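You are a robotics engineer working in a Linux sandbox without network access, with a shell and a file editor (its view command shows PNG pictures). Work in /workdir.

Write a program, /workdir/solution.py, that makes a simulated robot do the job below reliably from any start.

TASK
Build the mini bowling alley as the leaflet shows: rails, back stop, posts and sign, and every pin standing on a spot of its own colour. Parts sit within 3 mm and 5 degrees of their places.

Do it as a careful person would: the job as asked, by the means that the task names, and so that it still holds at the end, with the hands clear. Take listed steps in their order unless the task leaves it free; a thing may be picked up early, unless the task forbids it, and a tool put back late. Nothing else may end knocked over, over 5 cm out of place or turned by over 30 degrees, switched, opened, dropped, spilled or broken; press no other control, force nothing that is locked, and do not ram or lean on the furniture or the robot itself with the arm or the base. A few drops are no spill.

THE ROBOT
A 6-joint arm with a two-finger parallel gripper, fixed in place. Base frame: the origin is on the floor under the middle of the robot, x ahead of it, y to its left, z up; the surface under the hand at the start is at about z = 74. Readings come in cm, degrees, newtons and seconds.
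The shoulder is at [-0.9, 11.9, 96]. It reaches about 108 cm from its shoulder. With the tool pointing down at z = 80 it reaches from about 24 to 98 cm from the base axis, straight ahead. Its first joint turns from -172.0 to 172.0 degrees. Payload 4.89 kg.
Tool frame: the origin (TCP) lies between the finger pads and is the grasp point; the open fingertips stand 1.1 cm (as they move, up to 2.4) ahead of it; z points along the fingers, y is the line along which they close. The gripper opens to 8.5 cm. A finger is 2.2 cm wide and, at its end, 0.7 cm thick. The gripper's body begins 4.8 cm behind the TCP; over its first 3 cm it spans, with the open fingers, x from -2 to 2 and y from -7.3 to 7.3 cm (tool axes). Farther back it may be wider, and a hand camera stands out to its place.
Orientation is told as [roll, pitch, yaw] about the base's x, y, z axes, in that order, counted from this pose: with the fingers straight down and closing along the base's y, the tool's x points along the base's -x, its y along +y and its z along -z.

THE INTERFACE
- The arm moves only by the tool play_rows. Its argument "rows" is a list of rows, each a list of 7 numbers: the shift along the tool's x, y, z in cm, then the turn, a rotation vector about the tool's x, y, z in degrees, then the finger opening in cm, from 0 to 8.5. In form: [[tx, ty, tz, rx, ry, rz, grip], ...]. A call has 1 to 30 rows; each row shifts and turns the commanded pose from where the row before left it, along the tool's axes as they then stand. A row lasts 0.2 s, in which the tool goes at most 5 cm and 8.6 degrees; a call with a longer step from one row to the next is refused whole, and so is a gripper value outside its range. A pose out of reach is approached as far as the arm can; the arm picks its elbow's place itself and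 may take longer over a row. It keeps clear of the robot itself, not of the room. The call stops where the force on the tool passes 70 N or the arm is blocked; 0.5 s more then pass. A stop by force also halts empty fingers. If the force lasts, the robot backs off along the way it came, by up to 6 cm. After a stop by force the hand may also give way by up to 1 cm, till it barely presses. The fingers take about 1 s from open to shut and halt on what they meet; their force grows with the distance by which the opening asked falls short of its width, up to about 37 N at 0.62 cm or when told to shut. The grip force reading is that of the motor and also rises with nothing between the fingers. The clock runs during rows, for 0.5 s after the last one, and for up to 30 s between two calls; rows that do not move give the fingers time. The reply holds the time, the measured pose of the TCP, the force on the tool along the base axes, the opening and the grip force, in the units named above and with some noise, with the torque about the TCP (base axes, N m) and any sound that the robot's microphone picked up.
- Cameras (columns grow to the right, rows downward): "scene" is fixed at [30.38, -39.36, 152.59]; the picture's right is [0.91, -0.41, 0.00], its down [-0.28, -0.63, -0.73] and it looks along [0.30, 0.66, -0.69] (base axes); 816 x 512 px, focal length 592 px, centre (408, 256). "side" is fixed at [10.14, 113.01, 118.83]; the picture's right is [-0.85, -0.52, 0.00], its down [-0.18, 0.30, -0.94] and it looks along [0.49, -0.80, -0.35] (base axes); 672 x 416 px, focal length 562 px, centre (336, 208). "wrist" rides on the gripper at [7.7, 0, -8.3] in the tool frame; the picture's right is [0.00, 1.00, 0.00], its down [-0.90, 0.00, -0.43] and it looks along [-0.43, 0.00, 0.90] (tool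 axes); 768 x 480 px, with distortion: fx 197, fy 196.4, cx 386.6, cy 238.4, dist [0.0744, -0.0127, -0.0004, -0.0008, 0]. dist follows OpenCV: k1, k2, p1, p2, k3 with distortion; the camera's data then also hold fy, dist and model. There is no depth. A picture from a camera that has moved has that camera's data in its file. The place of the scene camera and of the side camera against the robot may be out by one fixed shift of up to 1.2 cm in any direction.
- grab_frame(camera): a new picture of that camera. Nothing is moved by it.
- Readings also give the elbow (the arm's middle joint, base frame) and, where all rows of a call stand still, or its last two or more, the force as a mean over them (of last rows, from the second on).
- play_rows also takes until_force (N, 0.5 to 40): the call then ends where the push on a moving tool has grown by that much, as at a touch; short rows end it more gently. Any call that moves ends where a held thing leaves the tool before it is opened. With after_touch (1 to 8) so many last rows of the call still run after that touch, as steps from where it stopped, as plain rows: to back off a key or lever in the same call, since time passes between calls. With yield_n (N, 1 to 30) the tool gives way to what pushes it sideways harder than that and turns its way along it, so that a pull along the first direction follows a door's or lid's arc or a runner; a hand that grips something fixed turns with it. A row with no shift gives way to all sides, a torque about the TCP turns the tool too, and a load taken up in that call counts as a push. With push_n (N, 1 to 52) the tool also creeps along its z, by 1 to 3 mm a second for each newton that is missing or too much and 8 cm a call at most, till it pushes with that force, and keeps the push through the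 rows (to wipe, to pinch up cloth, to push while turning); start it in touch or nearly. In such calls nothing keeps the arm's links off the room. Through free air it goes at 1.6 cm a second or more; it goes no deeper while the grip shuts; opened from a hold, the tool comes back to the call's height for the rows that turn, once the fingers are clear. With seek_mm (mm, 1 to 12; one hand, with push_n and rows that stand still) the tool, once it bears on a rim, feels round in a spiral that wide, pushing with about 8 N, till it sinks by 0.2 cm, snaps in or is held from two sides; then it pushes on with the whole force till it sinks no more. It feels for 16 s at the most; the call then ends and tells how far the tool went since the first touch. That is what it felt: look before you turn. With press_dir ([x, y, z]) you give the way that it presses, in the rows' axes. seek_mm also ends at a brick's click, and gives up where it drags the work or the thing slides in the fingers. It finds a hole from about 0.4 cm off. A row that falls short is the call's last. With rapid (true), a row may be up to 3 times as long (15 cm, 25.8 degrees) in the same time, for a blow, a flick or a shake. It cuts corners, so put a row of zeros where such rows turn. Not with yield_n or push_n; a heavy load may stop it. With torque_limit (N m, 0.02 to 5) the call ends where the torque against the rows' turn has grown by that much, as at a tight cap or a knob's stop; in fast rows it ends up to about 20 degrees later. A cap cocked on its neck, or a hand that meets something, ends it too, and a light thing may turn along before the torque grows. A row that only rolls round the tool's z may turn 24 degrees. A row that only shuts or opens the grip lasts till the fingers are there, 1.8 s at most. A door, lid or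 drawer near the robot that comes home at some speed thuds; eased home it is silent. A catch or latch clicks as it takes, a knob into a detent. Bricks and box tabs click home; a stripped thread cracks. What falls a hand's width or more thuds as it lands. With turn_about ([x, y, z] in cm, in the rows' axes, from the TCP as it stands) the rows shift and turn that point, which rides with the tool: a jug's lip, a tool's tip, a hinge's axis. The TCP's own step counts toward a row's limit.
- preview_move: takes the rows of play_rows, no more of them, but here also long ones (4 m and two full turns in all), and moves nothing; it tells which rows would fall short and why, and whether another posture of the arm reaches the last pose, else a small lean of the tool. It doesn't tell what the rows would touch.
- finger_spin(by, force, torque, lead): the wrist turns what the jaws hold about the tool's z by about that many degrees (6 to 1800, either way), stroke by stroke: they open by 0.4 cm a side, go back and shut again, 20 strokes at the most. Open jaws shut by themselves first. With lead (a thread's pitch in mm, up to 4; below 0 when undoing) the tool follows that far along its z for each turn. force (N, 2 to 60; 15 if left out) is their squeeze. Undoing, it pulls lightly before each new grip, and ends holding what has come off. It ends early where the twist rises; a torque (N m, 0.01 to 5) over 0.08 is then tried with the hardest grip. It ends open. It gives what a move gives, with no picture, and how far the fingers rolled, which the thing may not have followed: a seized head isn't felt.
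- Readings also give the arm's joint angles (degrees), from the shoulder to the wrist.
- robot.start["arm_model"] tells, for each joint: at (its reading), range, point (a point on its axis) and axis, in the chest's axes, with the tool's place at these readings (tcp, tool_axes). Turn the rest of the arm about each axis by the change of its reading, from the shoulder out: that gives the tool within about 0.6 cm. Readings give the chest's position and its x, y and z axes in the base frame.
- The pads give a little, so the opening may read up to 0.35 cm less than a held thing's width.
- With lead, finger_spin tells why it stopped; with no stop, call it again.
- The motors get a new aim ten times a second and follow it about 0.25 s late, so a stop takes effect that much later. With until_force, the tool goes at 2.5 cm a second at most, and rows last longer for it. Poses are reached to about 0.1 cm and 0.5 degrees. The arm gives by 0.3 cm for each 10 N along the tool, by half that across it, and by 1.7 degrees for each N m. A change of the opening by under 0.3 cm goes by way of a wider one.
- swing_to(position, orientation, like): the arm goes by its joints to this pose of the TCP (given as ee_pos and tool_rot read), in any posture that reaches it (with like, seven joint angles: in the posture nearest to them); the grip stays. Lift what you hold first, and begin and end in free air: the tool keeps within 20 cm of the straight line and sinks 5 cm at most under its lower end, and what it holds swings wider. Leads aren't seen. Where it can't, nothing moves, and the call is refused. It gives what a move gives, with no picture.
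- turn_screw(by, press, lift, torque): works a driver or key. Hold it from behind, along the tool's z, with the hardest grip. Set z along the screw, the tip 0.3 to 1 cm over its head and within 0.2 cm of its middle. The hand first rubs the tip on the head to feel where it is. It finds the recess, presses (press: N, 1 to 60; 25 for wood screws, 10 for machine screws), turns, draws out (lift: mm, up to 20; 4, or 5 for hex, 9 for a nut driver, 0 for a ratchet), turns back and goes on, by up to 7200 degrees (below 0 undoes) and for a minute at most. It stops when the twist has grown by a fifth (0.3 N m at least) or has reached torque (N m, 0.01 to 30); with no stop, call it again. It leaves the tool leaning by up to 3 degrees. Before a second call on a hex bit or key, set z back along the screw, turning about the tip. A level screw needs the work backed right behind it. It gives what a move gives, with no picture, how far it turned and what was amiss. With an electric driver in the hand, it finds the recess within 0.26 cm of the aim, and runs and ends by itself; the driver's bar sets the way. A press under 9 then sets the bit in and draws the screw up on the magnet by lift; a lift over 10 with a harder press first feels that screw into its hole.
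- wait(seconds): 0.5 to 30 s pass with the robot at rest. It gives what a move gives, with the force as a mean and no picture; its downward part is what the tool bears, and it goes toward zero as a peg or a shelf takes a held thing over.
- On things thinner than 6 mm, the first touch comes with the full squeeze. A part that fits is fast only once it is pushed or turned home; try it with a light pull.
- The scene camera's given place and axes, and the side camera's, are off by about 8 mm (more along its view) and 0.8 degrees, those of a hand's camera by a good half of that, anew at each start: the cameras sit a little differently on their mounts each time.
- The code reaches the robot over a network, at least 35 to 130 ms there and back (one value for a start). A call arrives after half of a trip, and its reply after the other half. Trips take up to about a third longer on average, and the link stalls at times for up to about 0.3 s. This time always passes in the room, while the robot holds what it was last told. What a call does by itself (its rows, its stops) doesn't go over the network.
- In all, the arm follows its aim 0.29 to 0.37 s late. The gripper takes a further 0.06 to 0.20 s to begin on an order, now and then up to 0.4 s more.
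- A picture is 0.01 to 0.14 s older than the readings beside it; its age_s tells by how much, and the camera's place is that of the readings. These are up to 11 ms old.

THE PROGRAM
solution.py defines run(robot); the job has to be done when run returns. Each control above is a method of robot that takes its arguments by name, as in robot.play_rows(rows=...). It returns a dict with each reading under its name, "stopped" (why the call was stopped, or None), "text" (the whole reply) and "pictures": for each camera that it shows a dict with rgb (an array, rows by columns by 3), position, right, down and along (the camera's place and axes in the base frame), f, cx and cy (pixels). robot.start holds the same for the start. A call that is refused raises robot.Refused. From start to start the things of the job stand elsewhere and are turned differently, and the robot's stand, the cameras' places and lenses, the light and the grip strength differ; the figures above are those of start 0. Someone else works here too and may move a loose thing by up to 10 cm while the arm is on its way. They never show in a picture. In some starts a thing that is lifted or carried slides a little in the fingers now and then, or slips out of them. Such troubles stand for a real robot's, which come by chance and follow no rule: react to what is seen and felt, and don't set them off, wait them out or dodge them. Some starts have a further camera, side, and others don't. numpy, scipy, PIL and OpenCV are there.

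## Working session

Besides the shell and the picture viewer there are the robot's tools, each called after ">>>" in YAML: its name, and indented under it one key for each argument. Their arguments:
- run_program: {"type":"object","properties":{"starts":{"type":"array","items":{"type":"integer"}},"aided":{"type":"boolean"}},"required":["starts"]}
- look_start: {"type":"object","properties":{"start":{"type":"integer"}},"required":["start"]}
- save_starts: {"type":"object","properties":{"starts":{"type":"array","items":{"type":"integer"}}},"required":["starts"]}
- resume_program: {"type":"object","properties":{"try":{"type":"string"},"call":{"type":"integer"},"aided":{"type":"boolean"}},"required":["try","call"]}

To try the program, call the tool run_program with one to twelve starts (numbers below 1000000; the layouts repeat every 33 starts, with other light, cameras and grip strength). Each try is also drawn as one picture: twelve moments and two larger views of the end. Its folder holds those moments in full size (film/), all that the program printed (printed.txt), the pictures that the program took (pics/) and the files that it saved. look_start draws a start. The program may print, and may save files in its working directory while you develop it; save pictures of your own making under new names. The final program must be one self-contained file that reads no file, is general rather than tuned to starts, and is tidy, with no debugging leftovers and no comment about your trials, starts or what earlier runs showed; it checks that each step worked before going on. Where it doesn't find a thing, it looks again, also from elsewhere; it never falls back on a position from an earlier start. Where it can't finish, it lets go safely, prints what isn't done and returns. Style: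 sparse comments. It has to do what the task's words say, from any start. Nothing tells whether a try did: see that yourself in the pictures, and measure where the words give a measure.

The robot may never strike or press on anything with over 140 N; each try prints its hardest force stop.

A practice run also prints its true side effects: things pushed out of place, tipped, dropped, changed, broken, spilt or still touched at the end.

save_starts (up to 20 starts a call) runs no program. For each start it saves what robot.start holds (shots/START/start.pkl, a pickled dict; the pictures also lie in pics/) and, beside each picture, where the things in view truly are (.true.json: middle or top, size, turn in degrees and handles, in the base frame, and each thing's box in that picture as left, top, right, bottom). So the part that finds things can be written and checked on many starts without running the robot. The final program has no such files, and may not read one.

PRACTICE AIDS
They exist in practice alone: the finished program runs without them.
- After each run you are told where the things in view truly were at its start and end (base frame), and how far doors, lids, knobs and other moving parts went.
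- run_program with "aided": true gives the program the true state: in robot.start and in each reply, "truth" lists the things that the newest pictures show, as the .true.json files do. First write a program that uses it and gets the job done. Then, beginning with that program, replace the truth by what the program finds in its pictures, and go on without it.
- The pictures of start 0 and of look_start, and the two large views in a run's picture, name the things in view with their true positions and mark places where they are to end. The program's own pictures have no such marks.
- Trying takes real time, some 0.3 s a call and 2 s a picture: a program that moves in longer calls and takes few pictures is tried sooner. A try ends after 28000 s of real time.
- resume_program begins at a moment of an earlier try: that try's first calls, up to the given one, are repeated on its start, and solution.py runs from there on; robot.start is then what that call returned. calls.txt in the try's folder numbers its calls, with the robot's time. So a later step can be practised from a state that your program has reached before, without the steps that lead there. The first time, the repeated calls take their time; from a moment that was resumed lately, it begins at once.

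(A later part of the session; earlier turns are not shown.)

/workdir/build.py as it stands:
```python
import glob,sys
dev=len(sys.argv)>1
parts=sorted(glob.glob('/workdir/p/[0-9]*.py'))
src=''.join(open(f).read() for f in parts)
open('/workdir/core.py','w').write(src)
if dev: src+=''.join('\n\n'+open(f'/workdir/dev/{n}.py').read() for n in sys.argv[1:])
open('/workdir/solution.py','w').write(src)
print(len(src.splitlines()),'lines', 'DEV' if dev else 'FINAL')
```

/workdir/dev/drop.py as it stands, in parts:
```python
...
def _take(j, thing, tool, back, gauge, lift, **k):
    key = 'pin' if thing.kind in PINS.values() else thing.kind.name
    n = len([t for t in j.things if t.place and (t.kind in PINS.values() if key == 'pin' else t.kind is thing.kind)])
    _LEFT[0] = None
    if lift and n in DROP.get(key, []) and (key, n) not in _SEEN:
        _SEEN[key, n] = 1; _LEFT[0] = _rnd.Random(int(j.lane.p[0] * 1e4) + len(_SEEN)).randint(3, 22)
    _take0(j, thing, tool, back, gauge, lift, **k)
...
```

```bash
cd /workdir; cat p/10_base.py p/20_arm.py
```

```text
"""Builds the mini bowling alley: rails, back stop, posts, sign, then the pins from the rear row to the front.

Lengths are in cm and angles in degrees. The lane's frame lies in the middle of the board's face, with y toward the
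foul line and z up.
"""
import itertools
from collections import namedtuple

import cv2
import numpy as np
from scipy.ndimage import find_objects, label, uniform_filter1d
from scipy.optimize import least_squares
from scipy.spatial.transform import Rotation

X, Y, Z = np.eye(3)
TABLE, MAT = 74.0, 74.9
ROWS = ('blue', 'green', 'yellow', 'red')


class Trouble(Exception):
    """A step that could not be done."""


# A fit to too few or too poor pictures may also fail in the numerics.
SETBACKS = (Trouble, ValueError, IndexError, cv2.error)


# ---------------------------------------------------------------- geometry

def unit(v):
    v = np.asarray(v, float)
    return v / np.maximum(np.linalg.norm(v, axis=-1, keepdims=True), 1e-9)


def norm(v):
    return np.linalg.norm(v, axis=-1)


def turn(rotvec):
    return Rotation.from_rotvec(np.array(rotvec, float), degrees=True).as_matrix()


def rotvec_of(R):
    return Rotation.from_matrix(R).as_rotvec(degrees=True)


def heading(angle):
    a = np.radians(angle)
    return np.stack([np.cos(a), np.sin(a), np.zeros_like(a)], -1)


def bearing(v):
    return np.degrees(np.arctan2(v[..., 1], v[..., 0]))


def angle_between(a, b):
    return np.degrees(np.arccos(np.clip(unit(a) @ unit(b), -1, 1)))


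def wrapped(angle):
    return (angle + 180) % 360 - 180


def axes(z, x):
    """The rotation with this z axis whose x axis is nearest to x."""
    z = unit(z)
    y = unit(np.cross(z, x))
    return np.stack([np.cross(y, z), y, z], -1)


def swing(a, b):
    """The shortest rotation vector that takes direction a to b."""
    return unit(np.cross(a, b)) * angle_between(a, b)


def grid(*ranges):
    return np.stack(np.meshgrid(*ranges, indexing='ij'), -1)


class Pose:
    def __init__(self, p=(0, 0, 0), R=np.eye(3)):
        self.p, self.R = np.array(p, float), np.array(R, float)
        self.x, self.y, self.z = self.R.T

    def __matmul__(self, other):
        return Pose(self.at(other.p), self.R @ other.R)

    def at(self, local):
        return self.p + np.asarray(local, float) @ self.R.T

    def local(self, world):
        return (np.asarray(world, float) - self.p) @ self.R

    def inverse(self):
        return Pose(-self.p @ self.R, self.R.T)

    def moved(self, shift):
        return Pose(self.p + shift, self.R)

    def varied(self, v):
        return self @ Pose(v[:3], turn(v[3:6]))


# ---------------------------------------------------------------- pictures

def strength(chroma, colour):
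    """How strongly each pixel has this colour: about 1 on the paint itself, about 0 or less elsewhere."""
    u, v = chroma[..., 0], chroma[..., 1]
    if colour == 'red':
        return u - np.abs(v)
    if colour == 'yellow':
        return 1.3 * -v - 4 * np.maximum(u + 0.15 * v, 0) - 1.6 * np.maximum(-u - 0.1, 0)
    if colour == 'green':
        return 1.5 * np.minimum(-u, -v)
    if colour == 'blue':
        return 1.5 * np.minimum(-u, v)
    if colour == 'teal':
        return -u - 2 * np.abs(v)
    return 2.5 * np.minimum(u, -v) - 2.5 * np.maximum(np.abs(u + v) - 0.3, 0)


def paint(chroma, colour):
    return np.clip((strength(chroma, colour) - 0.25) / 0.3, 0, 1)


def open_to(chroma, colour):
    """Where no paint of another colour may hide a thing of this colour."""
    return 1 - np.max([paint(chroma, other) for other in ROWS if other != colour], 0)


def tones(rgb):
    """Brightness and two hues, scaled so that a faint change of hue counts."""
    red, green, blue = np.moveaxis(np.log(rgb + 12), -1, 0)
    return np.stack([(red + green + blue) / 3, red - blue, 2 * (red + blue - 2 * green)], -1)


class View:
    """A picture with its lens and its place."""

    def __init__(self, picture):
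        self.rgb = picture['rgb'].astype(np.float32)
        R = np.array([picture['right'], picture['down'], picture['along']], float).T
        self.pose = Pose(picture['position'], Rotation.from_matrix(R).as_matrix())
        self.focal = np.array([picture['f'], picture.get('fy', picture['f'])], float)
        self.centre = np.array([picture['cx'], picture['cy']], float)
        self.dist = np.array(picture.get('dist', np.zeros(5)), float)
        self.clear = np.zeros(self.rgb.shape[:2], np.float32)
        self.clear[3:-3, 3:-3] = 1
        self.tool = None
        self._chroma = None

    def pixel(self, points):
        q = self.pose.local(points)
        depth = np.maximum(q[..., 2], 1e-2)
        x, y = q[..., 0] / depth, q[..., 1] / depth
        k1, k2, p1, p2, k3 = self.dist
        r2 = np.minimum(x * x + y * y, 5.0)
        gain = 1 + r2 * (k1 + r2 * (k2 + r2 * k3))
        xy = np.clip(x * y, -5, 5)
        return np.stack([x * gain + 2 * p1 * xy + p2 * (r2 + 2 * np.minimum(x * x, 5)),
                         y * gain + 2 * p2 * xy + p1 * (r2 + 2 * np.minimum(y * y, 5))], -1) * self.focal + self.centre

    def ray(self, pixels):
        pixels = np.asarray(pixels, float)
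        K = np.array([[self.focal[0], 0, self.centre[0]], [0, self.focal[1], self.centre[1]], [0, 0, 1]])
        flat = cv2.undistortPointsIter(pixels.reshape(-1, 1, 2), K, self.dist, None, None, (3, 30, 1e-7))
        flat = flat.reshape(pixels.shape)
        return unit(np.concatenate([flat, np.ones_like(flat[..., :1])], -1)) @ self.pose.R.T

    def sample(self, image, points):
        return sample(image, self.pixel(points))

    def sees(self, points):
        return self.sample(self.clear, points) > 0.99

    @property
    def chroma(self):
        """Log ratios of red and of blue to green, with the colour cast taken out."""
        if self._chroma is None:
            f = np.log(cv2.GaussianBlur(self.rgb, (0, 0), 0.7) + 4)
            c = f[..., [0, 2]] - f[..., [1]]
            pale = (self.clear > 0) & (f[..., 1] > 4.2) & (np.abs(c[..., 0] - c[..., 1] + 0.03) < 0.22) \
                & (np.abs(c).max(-1) < 0.3)
            self._chroma = c - (np.median(c[pale], 0) if pale.sum() > 500 else np.float32(0.07))
        return self._chroma

    def paint(self, colour, points):
        return paint(self.sample(self.chroma, points), colour)

    def speckle(self):
        """Marks fine two-way texture, such as the flutes in a cardboard edge."""
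        corners = np.sqrt(np.abs(cv2.cornerMinEigenVal(cv2.GaussianBlur(np.log(self.rgb[..., 0] + 12), (0, 0), 0.5), 5)))
        floor = 2 * np.median(corners)
        return np.clip((corners - floor) / (floor + 0.03), 0, 1)

    def lines(self, direction):
        """Marks edges that run along this direction in space, faint ones too."""
        rays = self.pose.p + self.ray(grid(*(np.linspace(0, side - 1, 25) for side in self.clear.shape))[..., ::-1])
        run = cv2.resize(unit(self.pixel(rays + 1e-3 * direction) - self.pixel(rays)).astype(np.float32), self.clear.shape[::-1])
        right, down = np.gradient(cv2.GaussianBlur(tones(self.rgb), (0, 0), 1.0), axis=(1, 0))
        along, total = (cv2.GaussianBlur(energy.sum(-1), (0, 0), 1.0)
                        for energy in ((right * run[..., :1] + down * run[..., 1:]) ** 2, right ** 2 + down ** 2))
        return np.clip(3 * (total - 2 * along) / (total + 6 * np.median(total)), 0, 1)

    def thin_wood(self):
        """Marks wood near edges, so that a dowel stands out even against a board."""
        right, down = np.gradient(cv2.GaussianBlur(tones(self.rgb), (0, 0), 1.0), axis=(1, 0))
        edges = np.clip(np.sqrt((right ** 2 + down ** 2).sum(-1)) / 0.04 - 0.3, 0, 1)
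        return paint(self.chroma, 'wood') * cv2.GaussianBlur(edges, (0, 0), 2.0)

    def straight_map(self):
        """For each pixel of a picture without distortion, its place in this one."""
        rows, columns = self.clear.shape
        flat = (grid(np.arange(rows), np.arange(columns))[..., ::-1] - self.centre) / self.focal
        return self.pixel(self.pose.at(np.dstack([flat, np.ones((rows, columns))]))).astype(np.float32)


class Volume:
    """The mean, over the views that see it, of some picture's value at each cell over a patch of the table."""
    CELL = 0.4

    def __init__(self, views, value, frame, size, weight=lambda view: view.clear):
        self.frame = frame.moved(-frame.R @ [size[0] / 2, size[1] / 2, 0] - frame.p[2] * Z)
        self.shape = tuple(int(side / self.CELL) for side in size)
        straight = views[0].straight_map()
        self.images = [(view, cv2.remap(np.dstack([value(view) * trust, trust]), straight, None, cv2.INTER_LINEAR))
                       for view, trust in zip(views, map(weight, views))]
        self.levels, self.quorum = {}, min(2.5, 0.7 * len(views))

    def level(self, z):
        key = int(round(z / self.CELL))
        if key not in self.levels:
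            total = np.zeros(self.shape + (2,), np.float32)
            for view, image in self.images:
                H = view.pose.R.T @ np.c_[self.frame.y * self.CELL, self.frame.x * self.CELL,
                                          self.frame.at(key * self.CELL * Z) - view.pose.p]
                if view.pose.p[2] > z + 3:
                    H[:2] = H[:2] * view.focal[:, None] + view.centre[:, None] * H[2]
                    total += cv2.warpPerspective(image, H, self.shape[::-1], flags=cv2.INTER_LINEAR | cv2.WARP_INVERSE_MAP)
            self.levels[key] = total[..., 0] / np.maximum(total[..., 1], self.quorum)
        return self.levels[key]

    def search(self, points, weights, angles, heights, least, apart=2.0):
        """Yields (score, pose) where the weighted points of a model score at least `least`, the best first."""
        pad = int(norm(points[:, :2]).max() / self.CELL) + 2
        poses = [Pose(height * Z, turn(angle * Z)) for height in heights for angle in angles]
        padded, best, which = {}, np.full(self.shape, -1, np.float32), np.zeros(self.shape, int)
        for index, pose in enumerate(poses):
            score = np.zeros(self.shape, np.float32)
            for (i, j, k), weight in zip(np.round(pose.at(points) / self.CELL).astype(int) + [pad, pad, 0], weights):
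                if k not in padded:
                    padded[k] = np.pad(self.level(k * self.CELL), pad)
                score = cv2.scaleAdd(padded[k][i:i + self.shape[0], j:j + self.shape[1]], float(weight), score)
            which[score > best] = index
            best = np.maximum(best, score)
        while best.max() >= least:
            cell = peak(best)
            pose = poses[which[cell]].moved(np.r_[cell, 0] * self.CELL)
            yield float(best[cell]), self.frame @ pose
            for x, y, _ in np.round(pose.at(np.r_[points[weights > 0], [[0, 0, 0]]]) / self.CELL).astype(int):
                cv2.circle(best, (int(y), int(x)), int(apart / self.CELL), -1, -1)


def nearest_views(views, point, count=6):
    near = [view for view in views if view.sees(point) and norm(view.pose.p - point) < 50]
    return sorted(near, key=lambda view: norm(view.pose.p - point))[:count]


def sample(image, pixels):
    flat = np.clip(pixels, -1e4, 1e4).reshape(-1, 2).astype(np.float32)
    padded = np.zeros(((len(flat) // 1024 + 1) * 1024, 2), np.float32)
    padded[:len(flat)] = flat
    values = cv2.remap(image, padded.reshape(-1, 1024, 2), None, cv2.INTER_LINEAR)
    return values.reshape(-1, *image.shape[2:])[:len(flat)].reshape(pixels.shape[:-1] + image.shape[2:])


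def disc(radius):
    r = int(np.ceil(radius))
    return (norm(grid(np.arange(-r, r + 1), np.arange(-r, r + 1))) <= radius).astype(np.float32)


def shifted(image, by):
    """The image as seen from cells that lie `by` farther on."""
    return cv2.warpAffine(image, np.float32([[1, 0, -by[1]], [0, 1, -by[0]]]), image.shape[1::-1])


def peak(scores):
    return np.unravel_index(np.argmax(scores), scores.shape)


def robust_solve(design, target, scale, prior, start):
    """Least squares that shrugs off outliers; `prior` is how far each unknown, begun at `start`, may stray."""
    weight = np.ones(len(target))
    for spread in scale * np.array([4, 2, 1, 1]):
        A = np.r_[design * weight[:, None] / scale, np.diag(1 / np.asarray(prior, float))]
        v = np.linalg.lstsq(A, np.r_[target * weight / scale, -np.asarray(start) / prior], rcond=None)[0]
        weight = 1 / np.sqrt(1 + ((design @ v - target) / spread) ** 2)
    return v, np.abs(design @ v - target)


def meet(origins, rays):
    """The point nearest to these rays, and its distance from each."""
    across = np.eye(3) - rays[:, :, None] * rays[:, None, :]
    point = np.linalg.lstsq(across.sum(0), np.einsum('nij,nj->i', across, origins), rcond=None)[0]
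    return point, norm(np.cross(point - origins, rays))


def find_circle(view, centre, radius, spans, least=0.7, slack=0.1):
    """The middle of a level disc near `centre`, at the same height, or None."""
    ring = heading(np.arange(0, 360, 7.5))
    design = np.c_[ring[:, :2], np.ones(len(ring))]
    centre = np.array(centre, float)
    for span in spans:
        radii = np.linspace(radius - span, radius + span, 31)
        pixels = view.pixel(centre + ring[:, None] * radii[:, None])
        if sample(view.clear, pixels).min() < 0.99:
            return None
        colours = sample(view.rgb, pixels)
        inner, outer = np.median(colours[:, :4].mean(1), 0), colours[:, -4:].mean(1, keepdims=True)
        contrast = norm(inner - outer)
        inside = np.clip(((colours - outer) * (inner - outer)).sum(-1) / (contrast ** 2 + 1), -0.1, 1.1)
        edge = radii[0] + (inside.sum(1) - 0.5) * (radii[1] - radii[0])
        weight = usable = (contrast[:, 0] > 18).astype(float)
        for _ in range(5):
            fit = np.linalg.lstsq(np.r_[design * weight[:, None], [Z]], np.r_[edge * weight, radius], rcond=None)[0]
            miss = np.abs(design @ fit - edge)
            weight = usable / np.sqrt(1 + (miss / 0.03) ** 2)
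        centre[:2] += fit[:2]
    return centre if np.mean(usable * (miss < 0.07)) > least and abs(fit[2] - radius) < slack else None


# ---------------------------------------------------------------- the arm

FINGER_BALLS = 22
PAD = np.array([0, 0, 1.0])


def fingertip(opening):
    """How far the fingertips stand ahead of the TCP."""
    return np.interp(opening, [0, 2, 4, 6, 7.5, 8.5], [2.4, 2.4, 2.25, 1.9, 1.5, 1.1])


def hand_balls(opening):
    """The hand as balls (x, y, z, radius) in the tool's frame; the fingers come first."""
    half, tip = opening / 2, fingertip(opening)
    balls = []
    for side in (-1, 1):
        balls += [(x, side * (half + 0.35), tip - 0.35, 0.35) for x in (-0.75, 0, 0.75)]
        balls += [(x, side * (half + 0.55), tip - z, 0.55) for x in (-0.6, 0.6) for z in (1.1, 1.9, 2.7, 3.5)]
    for side in (-1, 1):
        balls += [(x, side * (half + 1.9), tip - z, 1.15) for x in (-0.6, 0.6) for z in (4.6, 5.9)]
        balls += [(x, side * y, z, 1.5) for x in (-0.5, 0.5) for y in (2.6, 4.8 + half / 4) for z in (-6.0, -7.8)]
    balls += [(0, y, -6.8, 2.0) for y in (-1.5, 1.5)]
    balls += [(0, 0, z, 4.2) for z in (-11, -14, -17, -20)]
    balls += [(x, y, -8.6, 1.9) for x in (5.2, 7.8) for y in (-1.2, 1.2)]
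    balls += [(-4.3, y, -8.4, 1.8) for y in (-1, 1)]
    return np.array(balls, float)


class Kinematics:
    """Closed-form reach of the six-joint arm, with its sizes taken from the arm's model."""

    def __init__(self, start):
        model = start['arm_model']
        chest = Pose(start['chest position'], np.array(start['chest axes']).T)
        base, shoulder, _, elbow, wrist = chest.at(model['point'])[:5]
        side, down = np.array(model['axis'])[[1, 6]] @ chest.R.T
        tcp = chest.at(model['tcp'])
        self.base = np.r_[base[:2], shoulder[2]]
        self.length = (tcp - wrist) @ down
        centre = tcp - self.length * down
        self.lateral = (centre - base) @ side
        self.link = norm(np.cross(centre - wrist, side))
        upper, lower = norm(np.cross(elbow - shoulder, side)), norm(np.cross(wrist - elbow, side))
        self.span = 23.0, upper + lower - 1.0
        self.roll_zero = 0.0
        self.roll_zero = model['at'][6] - self.solve(tcp, chest.R @ np.array(model['tool_axes']).T)[2]
        self.roll_limit = model['range'][6][1] - 4

    def solve(self, p, R):
        """Reach to spare, the first and the last joint's angles, and the two wrist housings' places."""
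        z, y = R[..., 2], R[..., 1]
        centre = p - self.length * z
        out = centre - self.base
        first = bearing(out) - np.degrees(np.arcsin(np.minimum(self.lateral / norm(out[..., :2]), 1)))
        side = heading(first + 90)
        link = unit(np.cross(z, side))
        housing = centre - self.link * link
        stretch = norm(np.cross(housing - self.base, side))
        spare = np.minimum(self.span[1] - stretch, stretch - self.span[0])
        spare = np.minimum(spare, 40 * (0.88 - np.abs((z * side).sum(-1))))
        roll = np.degrees(np.arctan2((y * link).sum(-1), (y * np.cross(link, z)).sum(-1)))
        return spare, first, wrapped(roll + self.roll_zero), np.stack([centre, housing, housing - 9 * side], -2)

    def spare(self, p, R):
        spare, _, roll, _ = self.solve(p, R)
        return np.minimum(spare, (self.roll_limit - np.abs(roll)) / 2)

    def between(self, a, b, count):
        """Poses from a to b, turning the way that keeps the last joint within its range."""
        lean = swing(a.z, b.z)
        twist = rotvec_of((turn(lean) @ a.R).T @ b.R)[2]
        (_, first_a, roll_a, _), (_, first_b, roll_b, _) = self.solve(a.p, a.R), self.solve(b.p, b.R)
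        twist += 360 * np.round((roll_b - roll_a - wrapped(first_b - first_a) - twist) / 360)
        t = np.linspace(0, 1, count + 1)[1:, None]
        return a.p + t * (b.p - a.p), turn(t * lean) @ a.R @ turn(t * twist * Z), norm(lean) + abs(twist)


class Arm:
    def __init__(self, robot):
        self.robot = robot
        self.kin = Kinematics(robot.start)
        self.read(robot.start)
        self.aim, self.checks, self.grip = self.pose, 1, min(self.opening, 8.5)
        self.mount = self.pose.inverse() @ View(robot.start['pictures']['wrist']).pose

    def read(self, reply):
        R = Rotation.from_euler('xyz', reply['tool_rot'], degrees=True).as_matrix() @ np.diag([-1.0, 1.0, -1.0])
        self.pose = Pose(reply['ee_pos'], R)
        self.opening, self.force = reply['opening'], np.array(reply['ft_force'])
        self.stopped = reply.get('stopped')

    def play(self, rows, **options):
        rows = [[*map(float, row), float(self.grip)] for row in rows]
        self.read(self.robot.play_rows(rows=rows, **options))

    def move(self, *goals, step=3.0, force=None):
        """Goes straight through these poses. Returns False where a touch or a stop ended the move."""
        rows, at = [], self.aim
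        for goal in goals:
            sweep = self.kin.between(at, goal, 1)[2]
            count = int(max(norm(goal.p - at.p) / step, sweep / min(7.0, 4 * step))) + 1
            for p, R in zip(*self.kin.between(at, goal, count)[:2]):
                rows.append((np.r_[at.local(p), rotvec_of(at.R.T @ R)], Pose(p, R)))
                at = rows[-1][1]
            rows += [] if force else [(np.zeros(6), at)]
        for i in range(0, len(rows), 30):
            part = rows[i:i + 30]
            self.play([row for row, _ in part], **({'until_force': force} if force else {}))
            if self.stopped:
                self.aim = self.stop_place([self.aim] + [pose for _, pose in part]) if force else self.pose
                self.checks = min(self.checks, 3 if force else 0)
                return False
            self.aim = part[-1][1]
        if not force:
            self.settle_aim()
        return True

    def stop_place(self, way):
        places = []
        for a, b in zip(way, way[1:]):
            along = unit(b.p - a.p)
            places.append(a.moved(along * np.clip((self.pose.p - a.p) @ along, -0.5, norm(b.p - a.p))))
        return min(places, key=lambda place: norm(place.p - self.pose.p))

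    def settle_aim(self):
        """Draws the pose taken for commanded toward the measured one, which scatters about it."""
        off = np.r_[self.aim.local(self.pose.p), rotvec_of(self.aim.R.T @ self.pose.R)]
        self.checks = 1 if norm(off[:3]) > 0.45 or norm(off[3:]) > 1.0 else min(self.checks + 1, 6)
        self.aim = self.aim.varied(off / self.checks)

    def feel_for_gap(self, push, width):
        self.play(np.zeros((5, 6)), push_n=push, seek_mm=width, press_dir=(-Z @ self.aim.R).tolist())
        self.aim, self.checks = self.pose, 0

    def hand(self, opening):
        self.grip = opening
        self.play(np.zeros((1, 6)))

    def picture(self):
        view = View(self.robot.grab_frame(camera='wrist')['pictures']['wrist'])
        view.tool, view.pose = self.pose, self.pose @ self.mount
        half, tip = self.opening / 2, fingertip(self.opening)
        for side in (-1, 1):
            finger = [(x, side * (half + y), z) for x in (-1.4, 1.4) for y in (-0.3, 1.4) for z in (tip + 0.3, -2)]
            links = [(1.6, side * (half + y), z) for y in (-0.5, 3.6) for z in (tip - 3.6, tip - 5)]
            links += [(x, side * y, -6) for x in (-1, 2.4) for y in (0.5, 8)]
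            palm = [(x, side * y, z) for x, z in ((-1, -4.6), (2.2, -4.6), (3, -9)) for y in (0, 8)]
            for corners in (finger, links, palm):
                outline = cv2.convexHull(view.pixel(self.pose.at(corners)).astype(np.int32))
                cv2.fillConvexPoly(view.clear, outline, 0)
        return view
```

```bash
cd /workdir && for s in 058_start347 058_start348 058_start349 056_start340 052_start256; do echo == $s; grep -B3 -A3 "held thing left" runs/$s/trace.txt | cut -c1-210; done
```

```text
== 058_start347
[307 c242 p86] load blue pin d [0. 0. 0.] [ 0.  0. -0.] at [  2.41 -12.85   9.93] e[ 0.08 -0.05 -0.02] t0.2/1
[311 c245 p86] lower short -0.05 F [ 0.1 -0.4  0.7] stopped in r
[320 c251 p88] take blue pin [-5.7  44.37 -0.78] tilt 65/37 s 2.5 open 3.4 e[-0.03  0.01 -0.04] t90.9/90
[326 c257 p89] >> pin: a move was stopped: stopped in row 9: the held thing left the tool; the commanded pose is now the measured one
[326 c257 p89] let_go
[334 c267 p93] pins b*(0.09,-0.07) b*(0.05,0.00) b*(-0.08,-0.01) g(10.58,42.16) g(36.05,28.95) g(2.67,50.61) y(-0.34,36.12) y(-9.40,38.25) r(4.94,27.24) bL(-4.95,39.07)
[376 c315 p117] stock bl* bl* bl* gr gr gr ye ye re ra* ra* ba* si* po* po* blL
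== 058_start348
[385 c318 p104] load yellow pin d [0. 0. 0.] [-0. -0.  0.] at [-2.17 -5.15  9.91] e[ 0.04  0.07 -0.03] t0.1/1
[389 c321 p104] lower short -0.00 F [ 0.6  0.1 -1.1] stopped in r
[393 c326 p106] take yellow pin [-17.96  42.12  -2.32] tilt 0/0 s 0.0 open 3.6 e[0.02 0.02 0.05] t0.0/0
[398 c332 p107] >> pin: a move was stopped: stopped in row 1: the held thing left the tool; the commanded pose is now the measured one
[398 c332 p107] let_go
[406 c342 p111] pins b*(0.01,0.04) b*(-0.04,0.08) b*(0.12,-0.02) b*(-0.10,0.10) g*(0.04,-0.06) g*(0.06,-0.02) g*(0.11,0.05) y*(0.03,-0.09) r(-8.07,27.79) yL(-17.63,42.06)
[446 c390 p135] stock bl* bl* bl* bl* gr* gr* gr* ye* re ra* ra* ba* si* po* po* yeL
== 058_start349
[312 c249 p88] load blue pin d [-0. -0.  0.] [-0.  0.  0.] at [  2.14 -12.88   9.93] e[0.11 0.09 0.01] t0.1/0
[316 c252 p88] lower short -0.05 F [-0.6  0.  -0.4] stopped in r
[321 c257 p90] take blue pin [-7.37 43.53 -0.74] tilt 64/29 s -1.9 open 2.4 e[0.01 0.13 0.09] t89.9/90
[328 c263 p91] >> pin: a move was stopped: stopped in row 21: the held thing left the tool; the commanded pose is now the measured one
[328 c263 p91] let_go
[338 c273 p95] pins b*(0.08,0.15) b*(-0.12,-0.01) b*(0.11,0.14) g(6.76,46.77) g(5.76,37.89) g(29.40,28.69) y(-9.32,36.11) y(14.77,24.87) r(4.62,27.16) bL(-16.06,25.02)
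[378 c321 p119] stock bl* bl* bl* gr gr gr ye ye re ra* ra* ba* si* po* po* blL
== 056_start340
[477 c444 p138] load yellow pin None at [ 2.26 -5.26  9.99] e[-0.07  0.02 -0.04] t0.1/1
[480 c447 p138] lower short -0.01 F [0.  0.5 0.6] stopped in r
[485 c452 p140] take red pin [-5.87 31.76 -1.42] tilt 0/0 s 0.0 open 3.6 e[0.01 0.04 0.05] t0.0/0
[490 c458 p141] >> pin: a move was stopped: stopped in row 8: the held thing left the tool; the commanded pose is now the measured one
[490 c458 p141] let_go
[499 c468 p145] pins b*(-0.10,-0.04) b*(0.09,0.02) b*(0.06,0.13) b*(-0.02,-0.07) g*(-0.09,-0.14) g*(0.05,0.09) g*(0.04,-0.05) y*(-0.03,0.14) y*(0.04,-0.05) r(-5.29,26.59)
[541 c516 p169] stock bl* bl* bl* bl* gr* gr* gr* ye* ye* ra* ra* ba* si* po* po* re
== 052_start256
[366 c333 p108] lower short 0.01 F [ 0.6  0.4 -0.3] stopped in r
[368 c335 p108] lower short -0.01 F [0.5 0.5 0.4] stopped in r
[375 c341 p110] take green pin [-4.44 11.65  1.42] tilt 45/45 s -1.3 open 3.6 e[-0.04  0.02 -0.08] t89.8/90
[379 c346 p111] touch left [ 0.01 -0.03  0.01] F [-0.2  0.2  0.4] Ftool [-0.14 -0.2  -0.43] tool z [ 0.01 -0.71 -0.7 ] x [-0.01  0.7  -0.71] at [-4.52 20.47  7.72] stopped in row 6: the held thing left the tool
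[379 c346 p111] >> pin: a move was stopped: stopped in row 6: the held thing left the tool; the commanded pose is now the measured one
[379 c346 p111] let_go
[387 c356 p115] pins b*(-0.05,-0.09) b*(0.11,-0.13) b*(-0.07,-0.02) b*(-0.16,-0.05) g*(-0.10,-0.08) g*(0.02,-0.01) y(0.27,35.32) y(5.86,40.81) r(2.98,26.83) gL(-4.30,11.76)
[422 c404 p139] stock bl* bl* bl* bl* gr* gr* ye ye re ra* ra* ba* si* po* po* grL
```

>>> run_program:
  starts: [350,351,352]
  aided: true

```text
start 350: the program ran to its end; ended at 648 s after 393 calls; force stops 0; side effects: none; picture: runs/059_start350/film.png
truly, at the start (base frame, cm): side rail middle [76.8, 16.0, 78.2], turned -90.0 degrees; side rail middle [81.0, 16.0, 78.2], turned -90.0 degrees; back stop middle [70.0, -10.5, 79.3], turned 0.0 degrees; dowel post middle [65.0, -22.5, 81.6], turned -90.0 degrees; dowel post middle [71.0, -22.5, 81.6], turned -90.0 degrees; strike sign middle [58.2, -20.7, 77.6], turned -124.0 degrees; red bottle pin middle [57.0, 50.2, 79.1], turned -29.0 degrees; yellow bottle pin middle [70.5, 43.1, 79.1], turned 35.0 degrees; yellow bottle pin middle [60.6, 58.2, 79.1], turned 31.0 degrees; green bottle pin middle [59.5, 67.7, 78.2], turned -168.0 degrees; green bottle pin middle [88.2, 49.9, 75.5], turned 85.0 degrees; green bottle pin middle [90.9, 52.3, 78.2], turned 166.0 degrees; blue bottle pin middle [45.4, 48.4, 78.2], turned 8.0 degrees; blue bottle pin middle [63.6, 52.5, 79.1], turned -95.0 degrees; blue bottle pin middle [54.9, 41.8, 79.1], turned -63.0 degrees; blue bottle pin middle [68.0, 69.4, 78.2], turned -129.0 degrees
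truly, at the end (base frame, cm): side rail middle [52.6, 16.8, 78.4], turned -90.0 degrees; side rail middle [72.2, 16.8, 78.4], turned -90.0 degrees; back stop middle [62.4, -0.8, 80.4], turned 0.0 degrees; dowel post middle [69.4, -4.0, 83.0], turned -90.0 degrees; dowel post middle [55.4, -4.0, 83.0], turned -90.0 degrees; strike sign middle [62.4, -4.0, 88.5], turned -180.0 degrees; red bottle pin middle [62.3, 14.8, 80.5], turned 1.0 degrees; yellow bottle pin middle [60.1, 10.9, 80.5], turned 51.0 degrees; yellow bottle pin middle [64.6, 11.0, 80.5], turned 16.0 degrees; green bottle pin middle [57.9, 7.0, 80.5], turned -153.0 degrees; green bottle pin middle [66.9, 6.9, 80.5], turned -55.0 degrees; green bottle pin middle [62.4, 7.0, 80.5], turned 46.0 degrees; blue bottle pin middle [69.1, 3.1, 80.5], turned -7.0 degrees; blue bottle pin middle [55.8, 3.0, 80.5], turned -80.0 degrees; blue bottle pin middle [64.7, 3.0, 80.5], turned -46.0 degrees; blue bottle pin middle [60.2, 3.0, 80.5], turned 111.0 degrees
[c391] The bowling alley is built.
[c391] errors r0.09 r0.08 b0.04 p0.02 p0.01 s0.02 b0.18 b0.12 b0.12 b0.05 g0.00 g0.01 g0.11 y0.05 y0.11 r0.09

start 351: the program ran to its end; ended at 669 s after 415 calls; force stops 0; side effects: none; picture: runs/059_start351/film.png
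truly, at the start (base frame, cm): side rail middle [76.8, 26.0, 78.2], turned -90.0 degrees; side rail middle [81.0, 26.0, 78.2], turned -90.0 degrees; back stop middle [70.0, -0.5, 79.3], turned 0.0 degrees; dowel post middle [65.0, -12.5, 81.6], turned -90.0 degrees; dowel post middle [71.0, -12.5, 81.6], turned -90.0 degrees; strike sign middle [54.8, -4.9, 77.6], turned 180.0 degrees; red bottle pin middle [52.9, 53.5, 79.1], turned 76.0 degrees; yellow bottle pin middle [75.9, 72.5, 78.2], turned -178.0 degrees; yellow bottle pin middle [50.6, 72.9, 78.2], turned -150.0 degrees; green bottle pin middle [54.3, 59.0, 79.1], turned -112.0 degrees; green bottle pin middle [65.9, 67.7, 79.1], turned 158.0 degrees; green bottle pin middle [88.7, 65.7, 78.2], turned 92.0 degrees; blue bottle pin middle [57.4, 64.8, 79.1], turned 45.0 degrees; blue bottle pin middle [66.6, 74.1, 78.2], turned 20.0 degrees; blue bottle pin middle [67.4, 58.8, 79.1], turned -90.0 degrees; blue bottle pin middle [75.3, 55.9, 79.1], turned -37.0 degrees
truly, at the end (base frame, cm): side rail middle [52.0, 27.2, 78.4], turned -91.0 degrees; side rail middle [71.6, 26.8, 78.4], turned -91.0 degrees; back stop middle [61.4, 9.4, 80.4], turned -1.0 degrees; dowel post middle [68.5, 6.1, 83.0], turned -92.0 degrees; dowel post middle [54.4, 6.3, 83.0], turned 118.0 degrees; strike sign middle [61.5, 6.1, 88.5], turned 179.0 degrees; red bottle pin middle [61.7, 25.0, 80.5], turned 30.0 degrees; yellow bottle pin middle [63.9, 21.0, 80.5], turned 136.0 degrees; yellow bottle pin middle [59.3, 21.0, 80.5], turned -136.0 degrees; green bottle pin middle [57.0, 17.2, 80.5], turned -98.0 degrees; green bottle pin middle [61.5, 17.0, 80.5], turned 172.0 degrees; green bottle pin middle [66.1, 17.1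, 80.5], turned -73.0 degrees; blue bottle pin middle [63.7, 13.2, 80.5], turned -46.0 degrees; blue bottle pin middle [59.4, 13.2, 80.5], turned 154.0 degrees; blue bottle pin middle [68.3, 13.0, 80.5], turned 179.0 degrees; blue bottle pin middle [54.7, 13.4, 80.5], turned -143.0 degrees
[c413] The bowling alley is built.
[c413] errors r0.21 r0.15 b0.07 p0.08 p0.16 s0.10 b0.10 b0.14 b0.07 b0.11 g0.09 g0.15 g0.06 y0.12 y0.03 r0.09

start 352: the program ran to its end; ended at 696 s after 444 calls; force stops 0; side effects: none; picture: runs/059_start352/film.png
truly, at the start (base frame, cm): side rail middle [76.8, 16.0, 78.2], turned -90.0 degrees; side rail middle [81.0, 16.0, 78.2], turned -90.0 degrees; back stop middle [70.0, -10.5, 79.3], turned 0.0 degrees; dowel post middle [65.0, -22.5, 81.6], turned -90.0 degrees; dowel post middle [71.0, -22.5, 81.6], turned -90.0 degrees; strike sign middle [62.6, -16.1, 77.6], turned 16.0 degrees; red bottle pin middle [53.0, 44.5, 79.1], turned -59.0 degrees; yellow bottle pin middle [75.9, 53.9, 79.1], turned -127.0 degrees; yellow bottle pin middle [62.5, 52.3, 79.1], turned 121.0 degrees; green bottle pin middle [72.6, 64.5, 78.2], turned 87.0 degrees; green bottle pin middle [88.8, 43.7, 78.2], turned 2.0 degrees; green bottle pin middle [70.1, 51.0, 79.1], turned 2.0 degrees; blue bottle pin middle [59.8, 46.2, 79.1], turned 12.0 degrees; blue bottle pin middle [53.2, 53.3, 79.1], turned -180.0 degrees; blue bottle pin middle [81.7, 54.2, 79.1], turned -20.0 degrees; blue bottle pin middle [54.1, 58.7, 79.1], turned 120.0 degrees
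truly, at the end (base frame, cm): side rail middle [52.6, 16.8, 78.4], turned -90.0 degrees; side rail middle [72.2, 16.8, 78.4], turned -90.0 degrees; back stop middle [62.4, -0.8, 80.4], turned 0.0 degrees; dowel post middle [69.4, -3.9, 83.0], turned -90.0 degrees; dowel post middle [55.4, -4.0, 83.0], turned 120.0 degrees; strike sign middle [62.4, -4.0, 88.5], turned 0.0 degrees; red bottle pin middle [62.2, 14.7, 80.5], turned -59.0 degrees; yellow bottle pin middle [64.6, 10.7, 80.5], turned -135.0 degrees; yellow bottle pin middle [60.0, 10.7, 80.5], turned 120.0 degrees; green bottle pin middle [62.3, 6.9, 80.5], turned 14.0 degrees; green bottle pin middle [66.9, 6.9, 80.5], turned -58.0 degrees; green bottle pin middle [57.9, 6.9, 80.5], turned 45.0 degrees; blue bottle pin middle [64.7, 3.1, 80.5], turned -92.0 degrees; blue bottle pin middle [69.2, 3.1, 80.5], turned 105.0 degrees; blue bottle pin middle [60.2, 3.1, 80.5], turned 115.0 degrees; blue bottle pin middle [55.7, 3.1, 80.5], turned 27.0 degrees
[c328] pin: a move was stopped: stopped in row 8: the held thing left the tool; the commanded pose is now the measured one
[c442] The bowling alley is built.
[c442] errors r0.11 r0.10 b0.06 p0.05 p0.13 s0.05 b0.09 b0.09 b0.09 b0.09 g0.11 g0.12 g0.11 y0.23 y0.20 r0.19
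```

```bash
cd /workdir && sed -i "s/^DROP = .*/DROP = {'pin': [3, 8]}/; s/randint(3, 22)/randint(20, 40)/" dev/drop.py && python build.py log trace drop; rm -f runs/05[5-9]*/log.pkl; cat p/50_find.py
```

```text
2359 lines DEV


# ---------------------------------------------------------------- finding things

STAND_HEIGHT = 5.5
TABLE_PATCH, LANE_PATCH = (84, 132), (64, 96)
DECK = Solid(Pose(), (-GROOVE_X, SLOT_Y, 0), (GROOVE_X, 5, 9))
FACE_PROOF = 0.62


class Thing:
    def __init__(self, kind, pose):
        self.kind, self.pose, self.place = kind, pose, None
        self.moves, self.rechecked = 0, False

    @property
    def balls(self):
        balls = self.kind.balls()
        return np.c_[self.pose.at(balls[:, :3]), balls[:, 3]]

    @property
    def middle(self):
        return self.balls[:, :3].mean(0)

    @property
    def upright(self):
        return self.pose.z[2] > 0.9

    @property
    def floor(self):
        return self.pose.p[2] if self.upright else self.pose.at([2 * Z, self.kind.holds[0] * Z])[:, 2].min() - self.kind.radius

    def touches(self, other):
        if norm(self.pose.p - other.pose.p) > 30:
            return False
        balls = self.balls
        return min((solid.distance(balls[:, :3]) - balls[:, 3]).min() for solid in other.kind.solids(other.pose)) < 0.3

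    def overlaps(self, other):
        return min(solid.distance(self.balls[:, :3]).min() for solid in other.kind.solids(other.pose)) < 0.2


def on_deck(lane, thing):
    return DECK.distance(lane.local(thing.middle)) < 0


def fit_at_rest(views, thing, leeway=0.05):
    """A rod refitted as it stands or lies on its floor, and what share of its outline the views confirm."""
    views = nearest_views(views, thing.middle)
    if not views:
        return thing.pose, 0.0
    if thing.upright:
        pose, support = thing.kind.fit_top(views, thing.pose)
        if not support:
            pose, support = thing.kind.fit(views, thing.pose, (2, 2, leeway, 5 * leeway, 5 * leeway))
            return max((pose, support), thing.kind.fit_top(views, pose), key=lambda fit: fit[1])
        return pose, support
    return thing.kind.fit(views, Pose(thing.pose.p, axes(thing.pose.z, Z)), (leeway, 2, 2, 20, 10 * leeway))


def has_gone(views, thing, least=0.45):
    views = nearest_views(views, thing.middle)
    if thing.upright and thing.kind.fit_top(views, thing.pose)[1]:
        return False
    covers = [thing.kind.cover(view, thing.pose) for view in views]
    covers = [cover for cover in covers if cover is not None]
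    return bool(covers) and np.percentile(covers, 70) < least


def off_the_spots(view, lane, colour):
    weight = view.clear * open_to(view.chroma, colour)
    for spot in lane.at(SPOTS[np.array(SPOT_COLOURS) == colour]):
        rim = spot + (SPOT_RADIUS + 0.1) * heading(np.arange(0, 360, 20))
        if view.pose.local(rim)[:, 2].min() > 2:
            cv2.fillConvexPoly(weight, np.round(view.pixel(rim)).astype(np.int32), 0)
    return weight


def search_rods(views, lane, frame, size, kind, count, others):
    """Up to `count` rods of a kind, standing or lying in a patch of the table, apart from these other things."""
    floors = [TABLE, MAT, lane.p[2]]
    volume = Volume(views, lambda view: paint(view.chroma, kind.colour), frame, size,
                    lambda view: off_the_spots(view, lane, kind.colour))
    guesses = kind.search(volume, 90, floors, 0.4) + kind.search(volume, 0, floors, 0.45)
    guesses += [(1.0, Pose(spot)) for spot in lane.at(SPOTS[np.array(SPOT_COLOURS) == kind.colour])
                if kind.fit_top(nearest_views(views, spot), Pose(spot))[1]]
    rivals, known = [], [thing for thing in others if thing.kind is kind]
    for _, guess in sorted(guesses, key=lambda guess: -guess[0]):
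        rough, proven = Thing(kind, guess), [thing for support, thing in rivals if support > 0.6]
        if len(proven) >= 4 * count + 4 or any(map(rough.overlaps, proven + known)):
            continue
        poses = [guess] if rough.upright else [guess, guess @ Pose(kind.length * Z, turn(180 * X))]
        for pose, floor in itertools.product(poses, floors):
            thing = Thing(kind, pose.moved((floor - rough.floor) * Z))
            if len(nearest_views(views, thing.middle)) > 1 and abs(floor - rough.floor) < 1.5:
                thing.pose, support = fit_at_rest(views, thing)
                rivals.append((support, thing))
    found = []
    for support, thing in sorted(rivals, key=lambda rival: -rival[0]):
        if len(found) < count and support > 0.36 and not has_gone(views, thing) \
                and not any(thing.overlaps(other) for other in found + others):
            loose, better = fit_at_rest(views, thing, leeway=0.5)
            found.append(Thing(kind, loose if better > support + 0.08 else thing.pose))
    return found


def update_pins(views, lane, frame, size, things):
    """The things, with their pins refitted, dropped where they have gone, and added to from a patch of the table."""
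    sure, doubtful = [], []
    for thing in things:
        # Among the spots, only a steep view gets past the sign, the back stop and the other pins.
        steepest = 48 if on_deck(lane, thing) else 90
        telling = [view for view in views if angle_between(view.pose.p - thing.middle, Z) < steepest]
        if thing.kind in PINS.values() and len(nearest_views(telling, thing.middle)) > 1:
            pose, support = fit_at_rest(telling, thing)
            if support < 0.4:
                doubtful += [] if has_gone(telling, thing) else [thing]
                continue
            if norm(thing.middle - frame.p) < size[0] / 3 or norm(pose.p - thing.pose.p) > 0.5:
                thing.pose = pose
        sure.append(thing)
    for colour, kind in PINS.items():
        lacking = SPOT_COLOURS.count(colour) - sum(thing.kind is kind for thing in sure)
        if lacking:
            found = search_rods(views, lane, frame, size, kind, lacking, sure)
            found += [thing for thing in doubtful if thing.kind is kind and not any(map(thing.overlaps, found))]
            sure += found[:lacking]
    return sure


def find_posts(views, wood, lane, count, others, fixtures):
    """Up to `count` posts, standing or else lying or leaning, apart from these other things and the fixtures."""
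    solids = [Solid(lane, *box) for box in LANE_BOXES] + [solid for thing in others for solid in thing.kind.solids(thing.pose)]
    posts = [thing for thing in others if thing.kind is POST]

    def in_the_open(pose):
        axis = pose.at(POST.balls()[:, :3])
        gaps = [solid.distance(axis) for solid in solids] + [solid.distance(axis) - 2 for solid in fixtures]
        return np.median(np.min(gaps, 0)) > 0.1

    def proven(fits, proof):
        fits = sorted(fits, key=lambda fit: -fit[1])
        return [Thing(POST, pose) for pose, support in fits if support > proof and in_the_open(pose)]

    guesses = POST.search(wood, 90, [MAT, lane.p[2]], 0.55, 50) if count else []
    found = distinct(proven([fit_at_rest(views, Thing(POST, pose)) for _, pose in guesses], 0.3), count, posts)
    if len(found) < count:
        thin, floors = Volume(views, View.thin_wood, lane, TABLE_PATCH), [TABLE, MAT, MAT + 0.8, lane.p[2], lane.p[2] + 0.8]
        guesses = [pose for slope in (0, 10, 20, 31, 43, 56, 70) for _, pose in POST.search(thin, slope, floors, 0.25, 60)]
        fits = [POST.fit_fallen(views, pose) for pose in guesses if in_the_open(pose)]
        found += distinct(proven(fits, 0.6), count - len(found), found + posts)
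    return found


def find_racks(wood, known):
    """The low wooden racks on the mat, as solids, apart from these known ones."""
    cells = grid(*map(np.arange, wood.shape), [0])[:, :, 0] * wood.CELL
    found = wood.level(MAT + 1.6) > 0.38
    points = wood.frame.at(cells[found] + (MAT + 0.9) * Z)
    found[found] = np.min([solid.distance(points) for solid in known], 0) > 0.7
    boxes = [(cells[box][0, 0], cells[box][-1, -1]) for box in find_objects(label(found)[0])]
    return [Solid(wood.frame, low + MAT * Z, high + (MAT + 2.4) * Z, 0.2) for low, high in boxes if 0.5 < norm(high - low) < 14]


def distinct(guesses, count, others):
    """The first `count` of these things that are not just another reading of an earlier one or of these other things."""
    found = []
    for thing in guesses:
        gaps = [solid.distance(thing.balls[:, :3]) for other in found + others for solid in other.kind.solids(other.pose)]
        if len(found) < count and (not gaps or np.mean(np.min(gaps, 0) < 1.5) < 0.4):
            found.append(thing)
    return found


def find_standing(speckle, kind, count, others):
    return distinct([Thing(kind, pose) for _, pose in itertools.islice(kind.search(speckle, 0.45), 8)], count, others)


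def find_fallen(views, speckle, lane, kind, count, others):
    """Up to `count` panels of a kind in any pose, told by their outline. The likelier headings are tried first."""
    fits = []
    for yaw in 90 * (kind is RAIL) + np.array([0, 25, -25, 50, -50, 77, -77]):
        angles = yaw + np.add.outer([0, 180] if kind is RAIL else [0], np.arange(-13, 13.1, 24 / kind.half)).ravel()
        lines = Volume(views, lambda view: view.lines(lane.R @ heading(yaw)), lane, LANE_PATCH)
        searches = [kind.search(speckle, 0.2, roll, angles, top=3.7) for roll in range(-60, 61, 15)]
        searches += [kind.search_flat(lines, roll, angles, floors) for roll in (-90, -76, 76, 90)
                     for floors in ([TABLE + 0.2, MAT + 0.2], [76.0, 76.4, 76.8], np.arange(77.2, 82.1, 0.4))]
        fits += [kind.fit_face(views, pose) for search in searches for _, pose in itertools.islice(search, 4)]
        good = [Thing(kind, pose) for pose, support in sorted(fits, key=lambda fit: -fit[1]) if support > FACE_PROOF]
        found = distinct(good, count, others)
        found += find_standing(speckle, kind, count - len(found), others + found)
        if len(found) == count:
            break
    return found


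def find_sign(views, frame, size):
    volume = Volume(views, lambda view: paint(view.chroma, 'teal'), frame, size)
    face = grid(np.linspace(-5.5, 5.5, 6), [0], [0.5, 1.2, 4.0, 4.7]).reshape(-1, 3)
    weights, around = np.r_[np.full(24, 1 / 24), np.full(24, -0.3 / 24)], SIGN.MIDDLE + (face - SIGN.MIDDLE) * [1.3, 1, 2.4]
    fits = []
    for roll in (90, 60, 35):
        model = Pose(0.8 * Z, turn(roll * X))
        guesses = volume.search(model.at(np.r_[face, around]), weights, np.arange(0, 360, 4), np.arange(TABLE, 81, 0.8), 0.3)
        fits += [SIGN.fit_face(views, pose @ model) for _, pose in itertools.islice(guesses, 1)]
    pose, support = max(fits, key=lambda fit: fit[1], default=(None, 0))
    if support > FACE_PROOF and askew(pose):
        return [Thing(SIGN, pose)]
    for _, pose in volume.search(np.r_[face, face[::2] + 2 * Y, face[1::2] - 2 * Y], weights, np.arange(0, 180, 4),
                                 [TABLE, MAT, frame.p[2]], 0.1):
        return [Thing(SIGN, pose)]
    return []


def surface_points(views):
    """Points in space from the features that neighbouring views share."""
    sift, features, points = cv2.SIFT_create(500), [], []
    for view in views:
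        grey = cv2.cvtColor(view.rgb, cv2.COLOR_RGB2GRAY).astype(np.uint8)
        keys, looks = sift.detectAndCompute(grey, (view.clear * 255).astype(np.uint8))
        if len(keys) > 5:
            features.append((view.pose.p, view.ray([key.pt for key in keys]), looks))
    for (a, rays_a, looks_a), (b, rays_b, looks_b) in itertools.combinations(features, 2):
        for best, second in cv2.BFMatcher().knnMatch(looks_a, looks_b, k=2) if norm(a - b) < 24 else []:
            rays = np.array([rays_a[best.queryIdx], rays_b[best.trainIdx]])
            if best.distance < 0.8 * second.distance and angle_between(*rays) > 8:
                point, miss = meet(np.array([a, b]), rays)
                if miss[0] < 0.08 and (point - a) @ rays[0] > 5:
                    points.append(point)
    return np.reshape(points, (-1, 3))


def find_leaflet(views):
    """The leaflet's frame (x along its foot, y into it, z up its face) and its half width, or None."""
    points = surface_points(views)
    points = points[(points[:, 2] > TABLE + 8) & (points[:, 2] < TABLE + 30)]
    if len(points) < 30:
        return None
    trios = points[np.random.default_rng(0).integers(len(points), size=(400, 3))]
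    normals = unit(np.cross(trios[:, 1] - trios[:, 0], trios[:, 2] - trios[:, 0]))
    near = np.abs(((points - trios[:, :1]) * normals[:, None]).sum(-1)) < 0.4
    face = points[near[np.argmax(near.sum(1) * (np.abs(normals[:, 2]) < 0.8) * (norm(normals) > 0.5))]]
    if len(face) < 30:
        return None
    normal = np.linalg.svd(face - face.mean(0), full_matrices=False)[2][2]
    normal *= np.sign(normal @ (face.mean(0) - views[0].pose.p))
    along = unit(np.cross(normal, Z))
    frame = Pose(face.mean(0), axes(np.cross(along, normal), along))
    low, high = np.percentile(frame.local(face)[:, 0], [1, 99])
    return frame @ Pose([(low + high) / 2, 0, (TABLE - frame.p[2]) / frame.z[2]]), (high - low) / 2 + 1.3


def find_stand_end(views, level, start):
    """Where the wooden stand ends beyond one end of the leaflet; a wide guess where it does not show."""
    along = start + np.sign(start) * np.arange(0, 12, 0.1)
    points = level.at(grid(along, [5, 7, 9], [STAND_HEIGHT])[:, :, 0])
    for view in nearest_views(views, points[50, 1]):
        if level.local(view.pose.p)[0] / start > 1 and view.sees(points).all():
            wood = np.median(np.maximum(strength(view.sample(view.chroma, points), 'wood'), 0), 1)
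            inner, outer = wood[5:20].mean(), np.median(wood[-25:])
            if inner > outer + 0.12:
                return along[np.argmax(np.cumsum(wood - (inner + outer) / 2))]
    return along[85]
```

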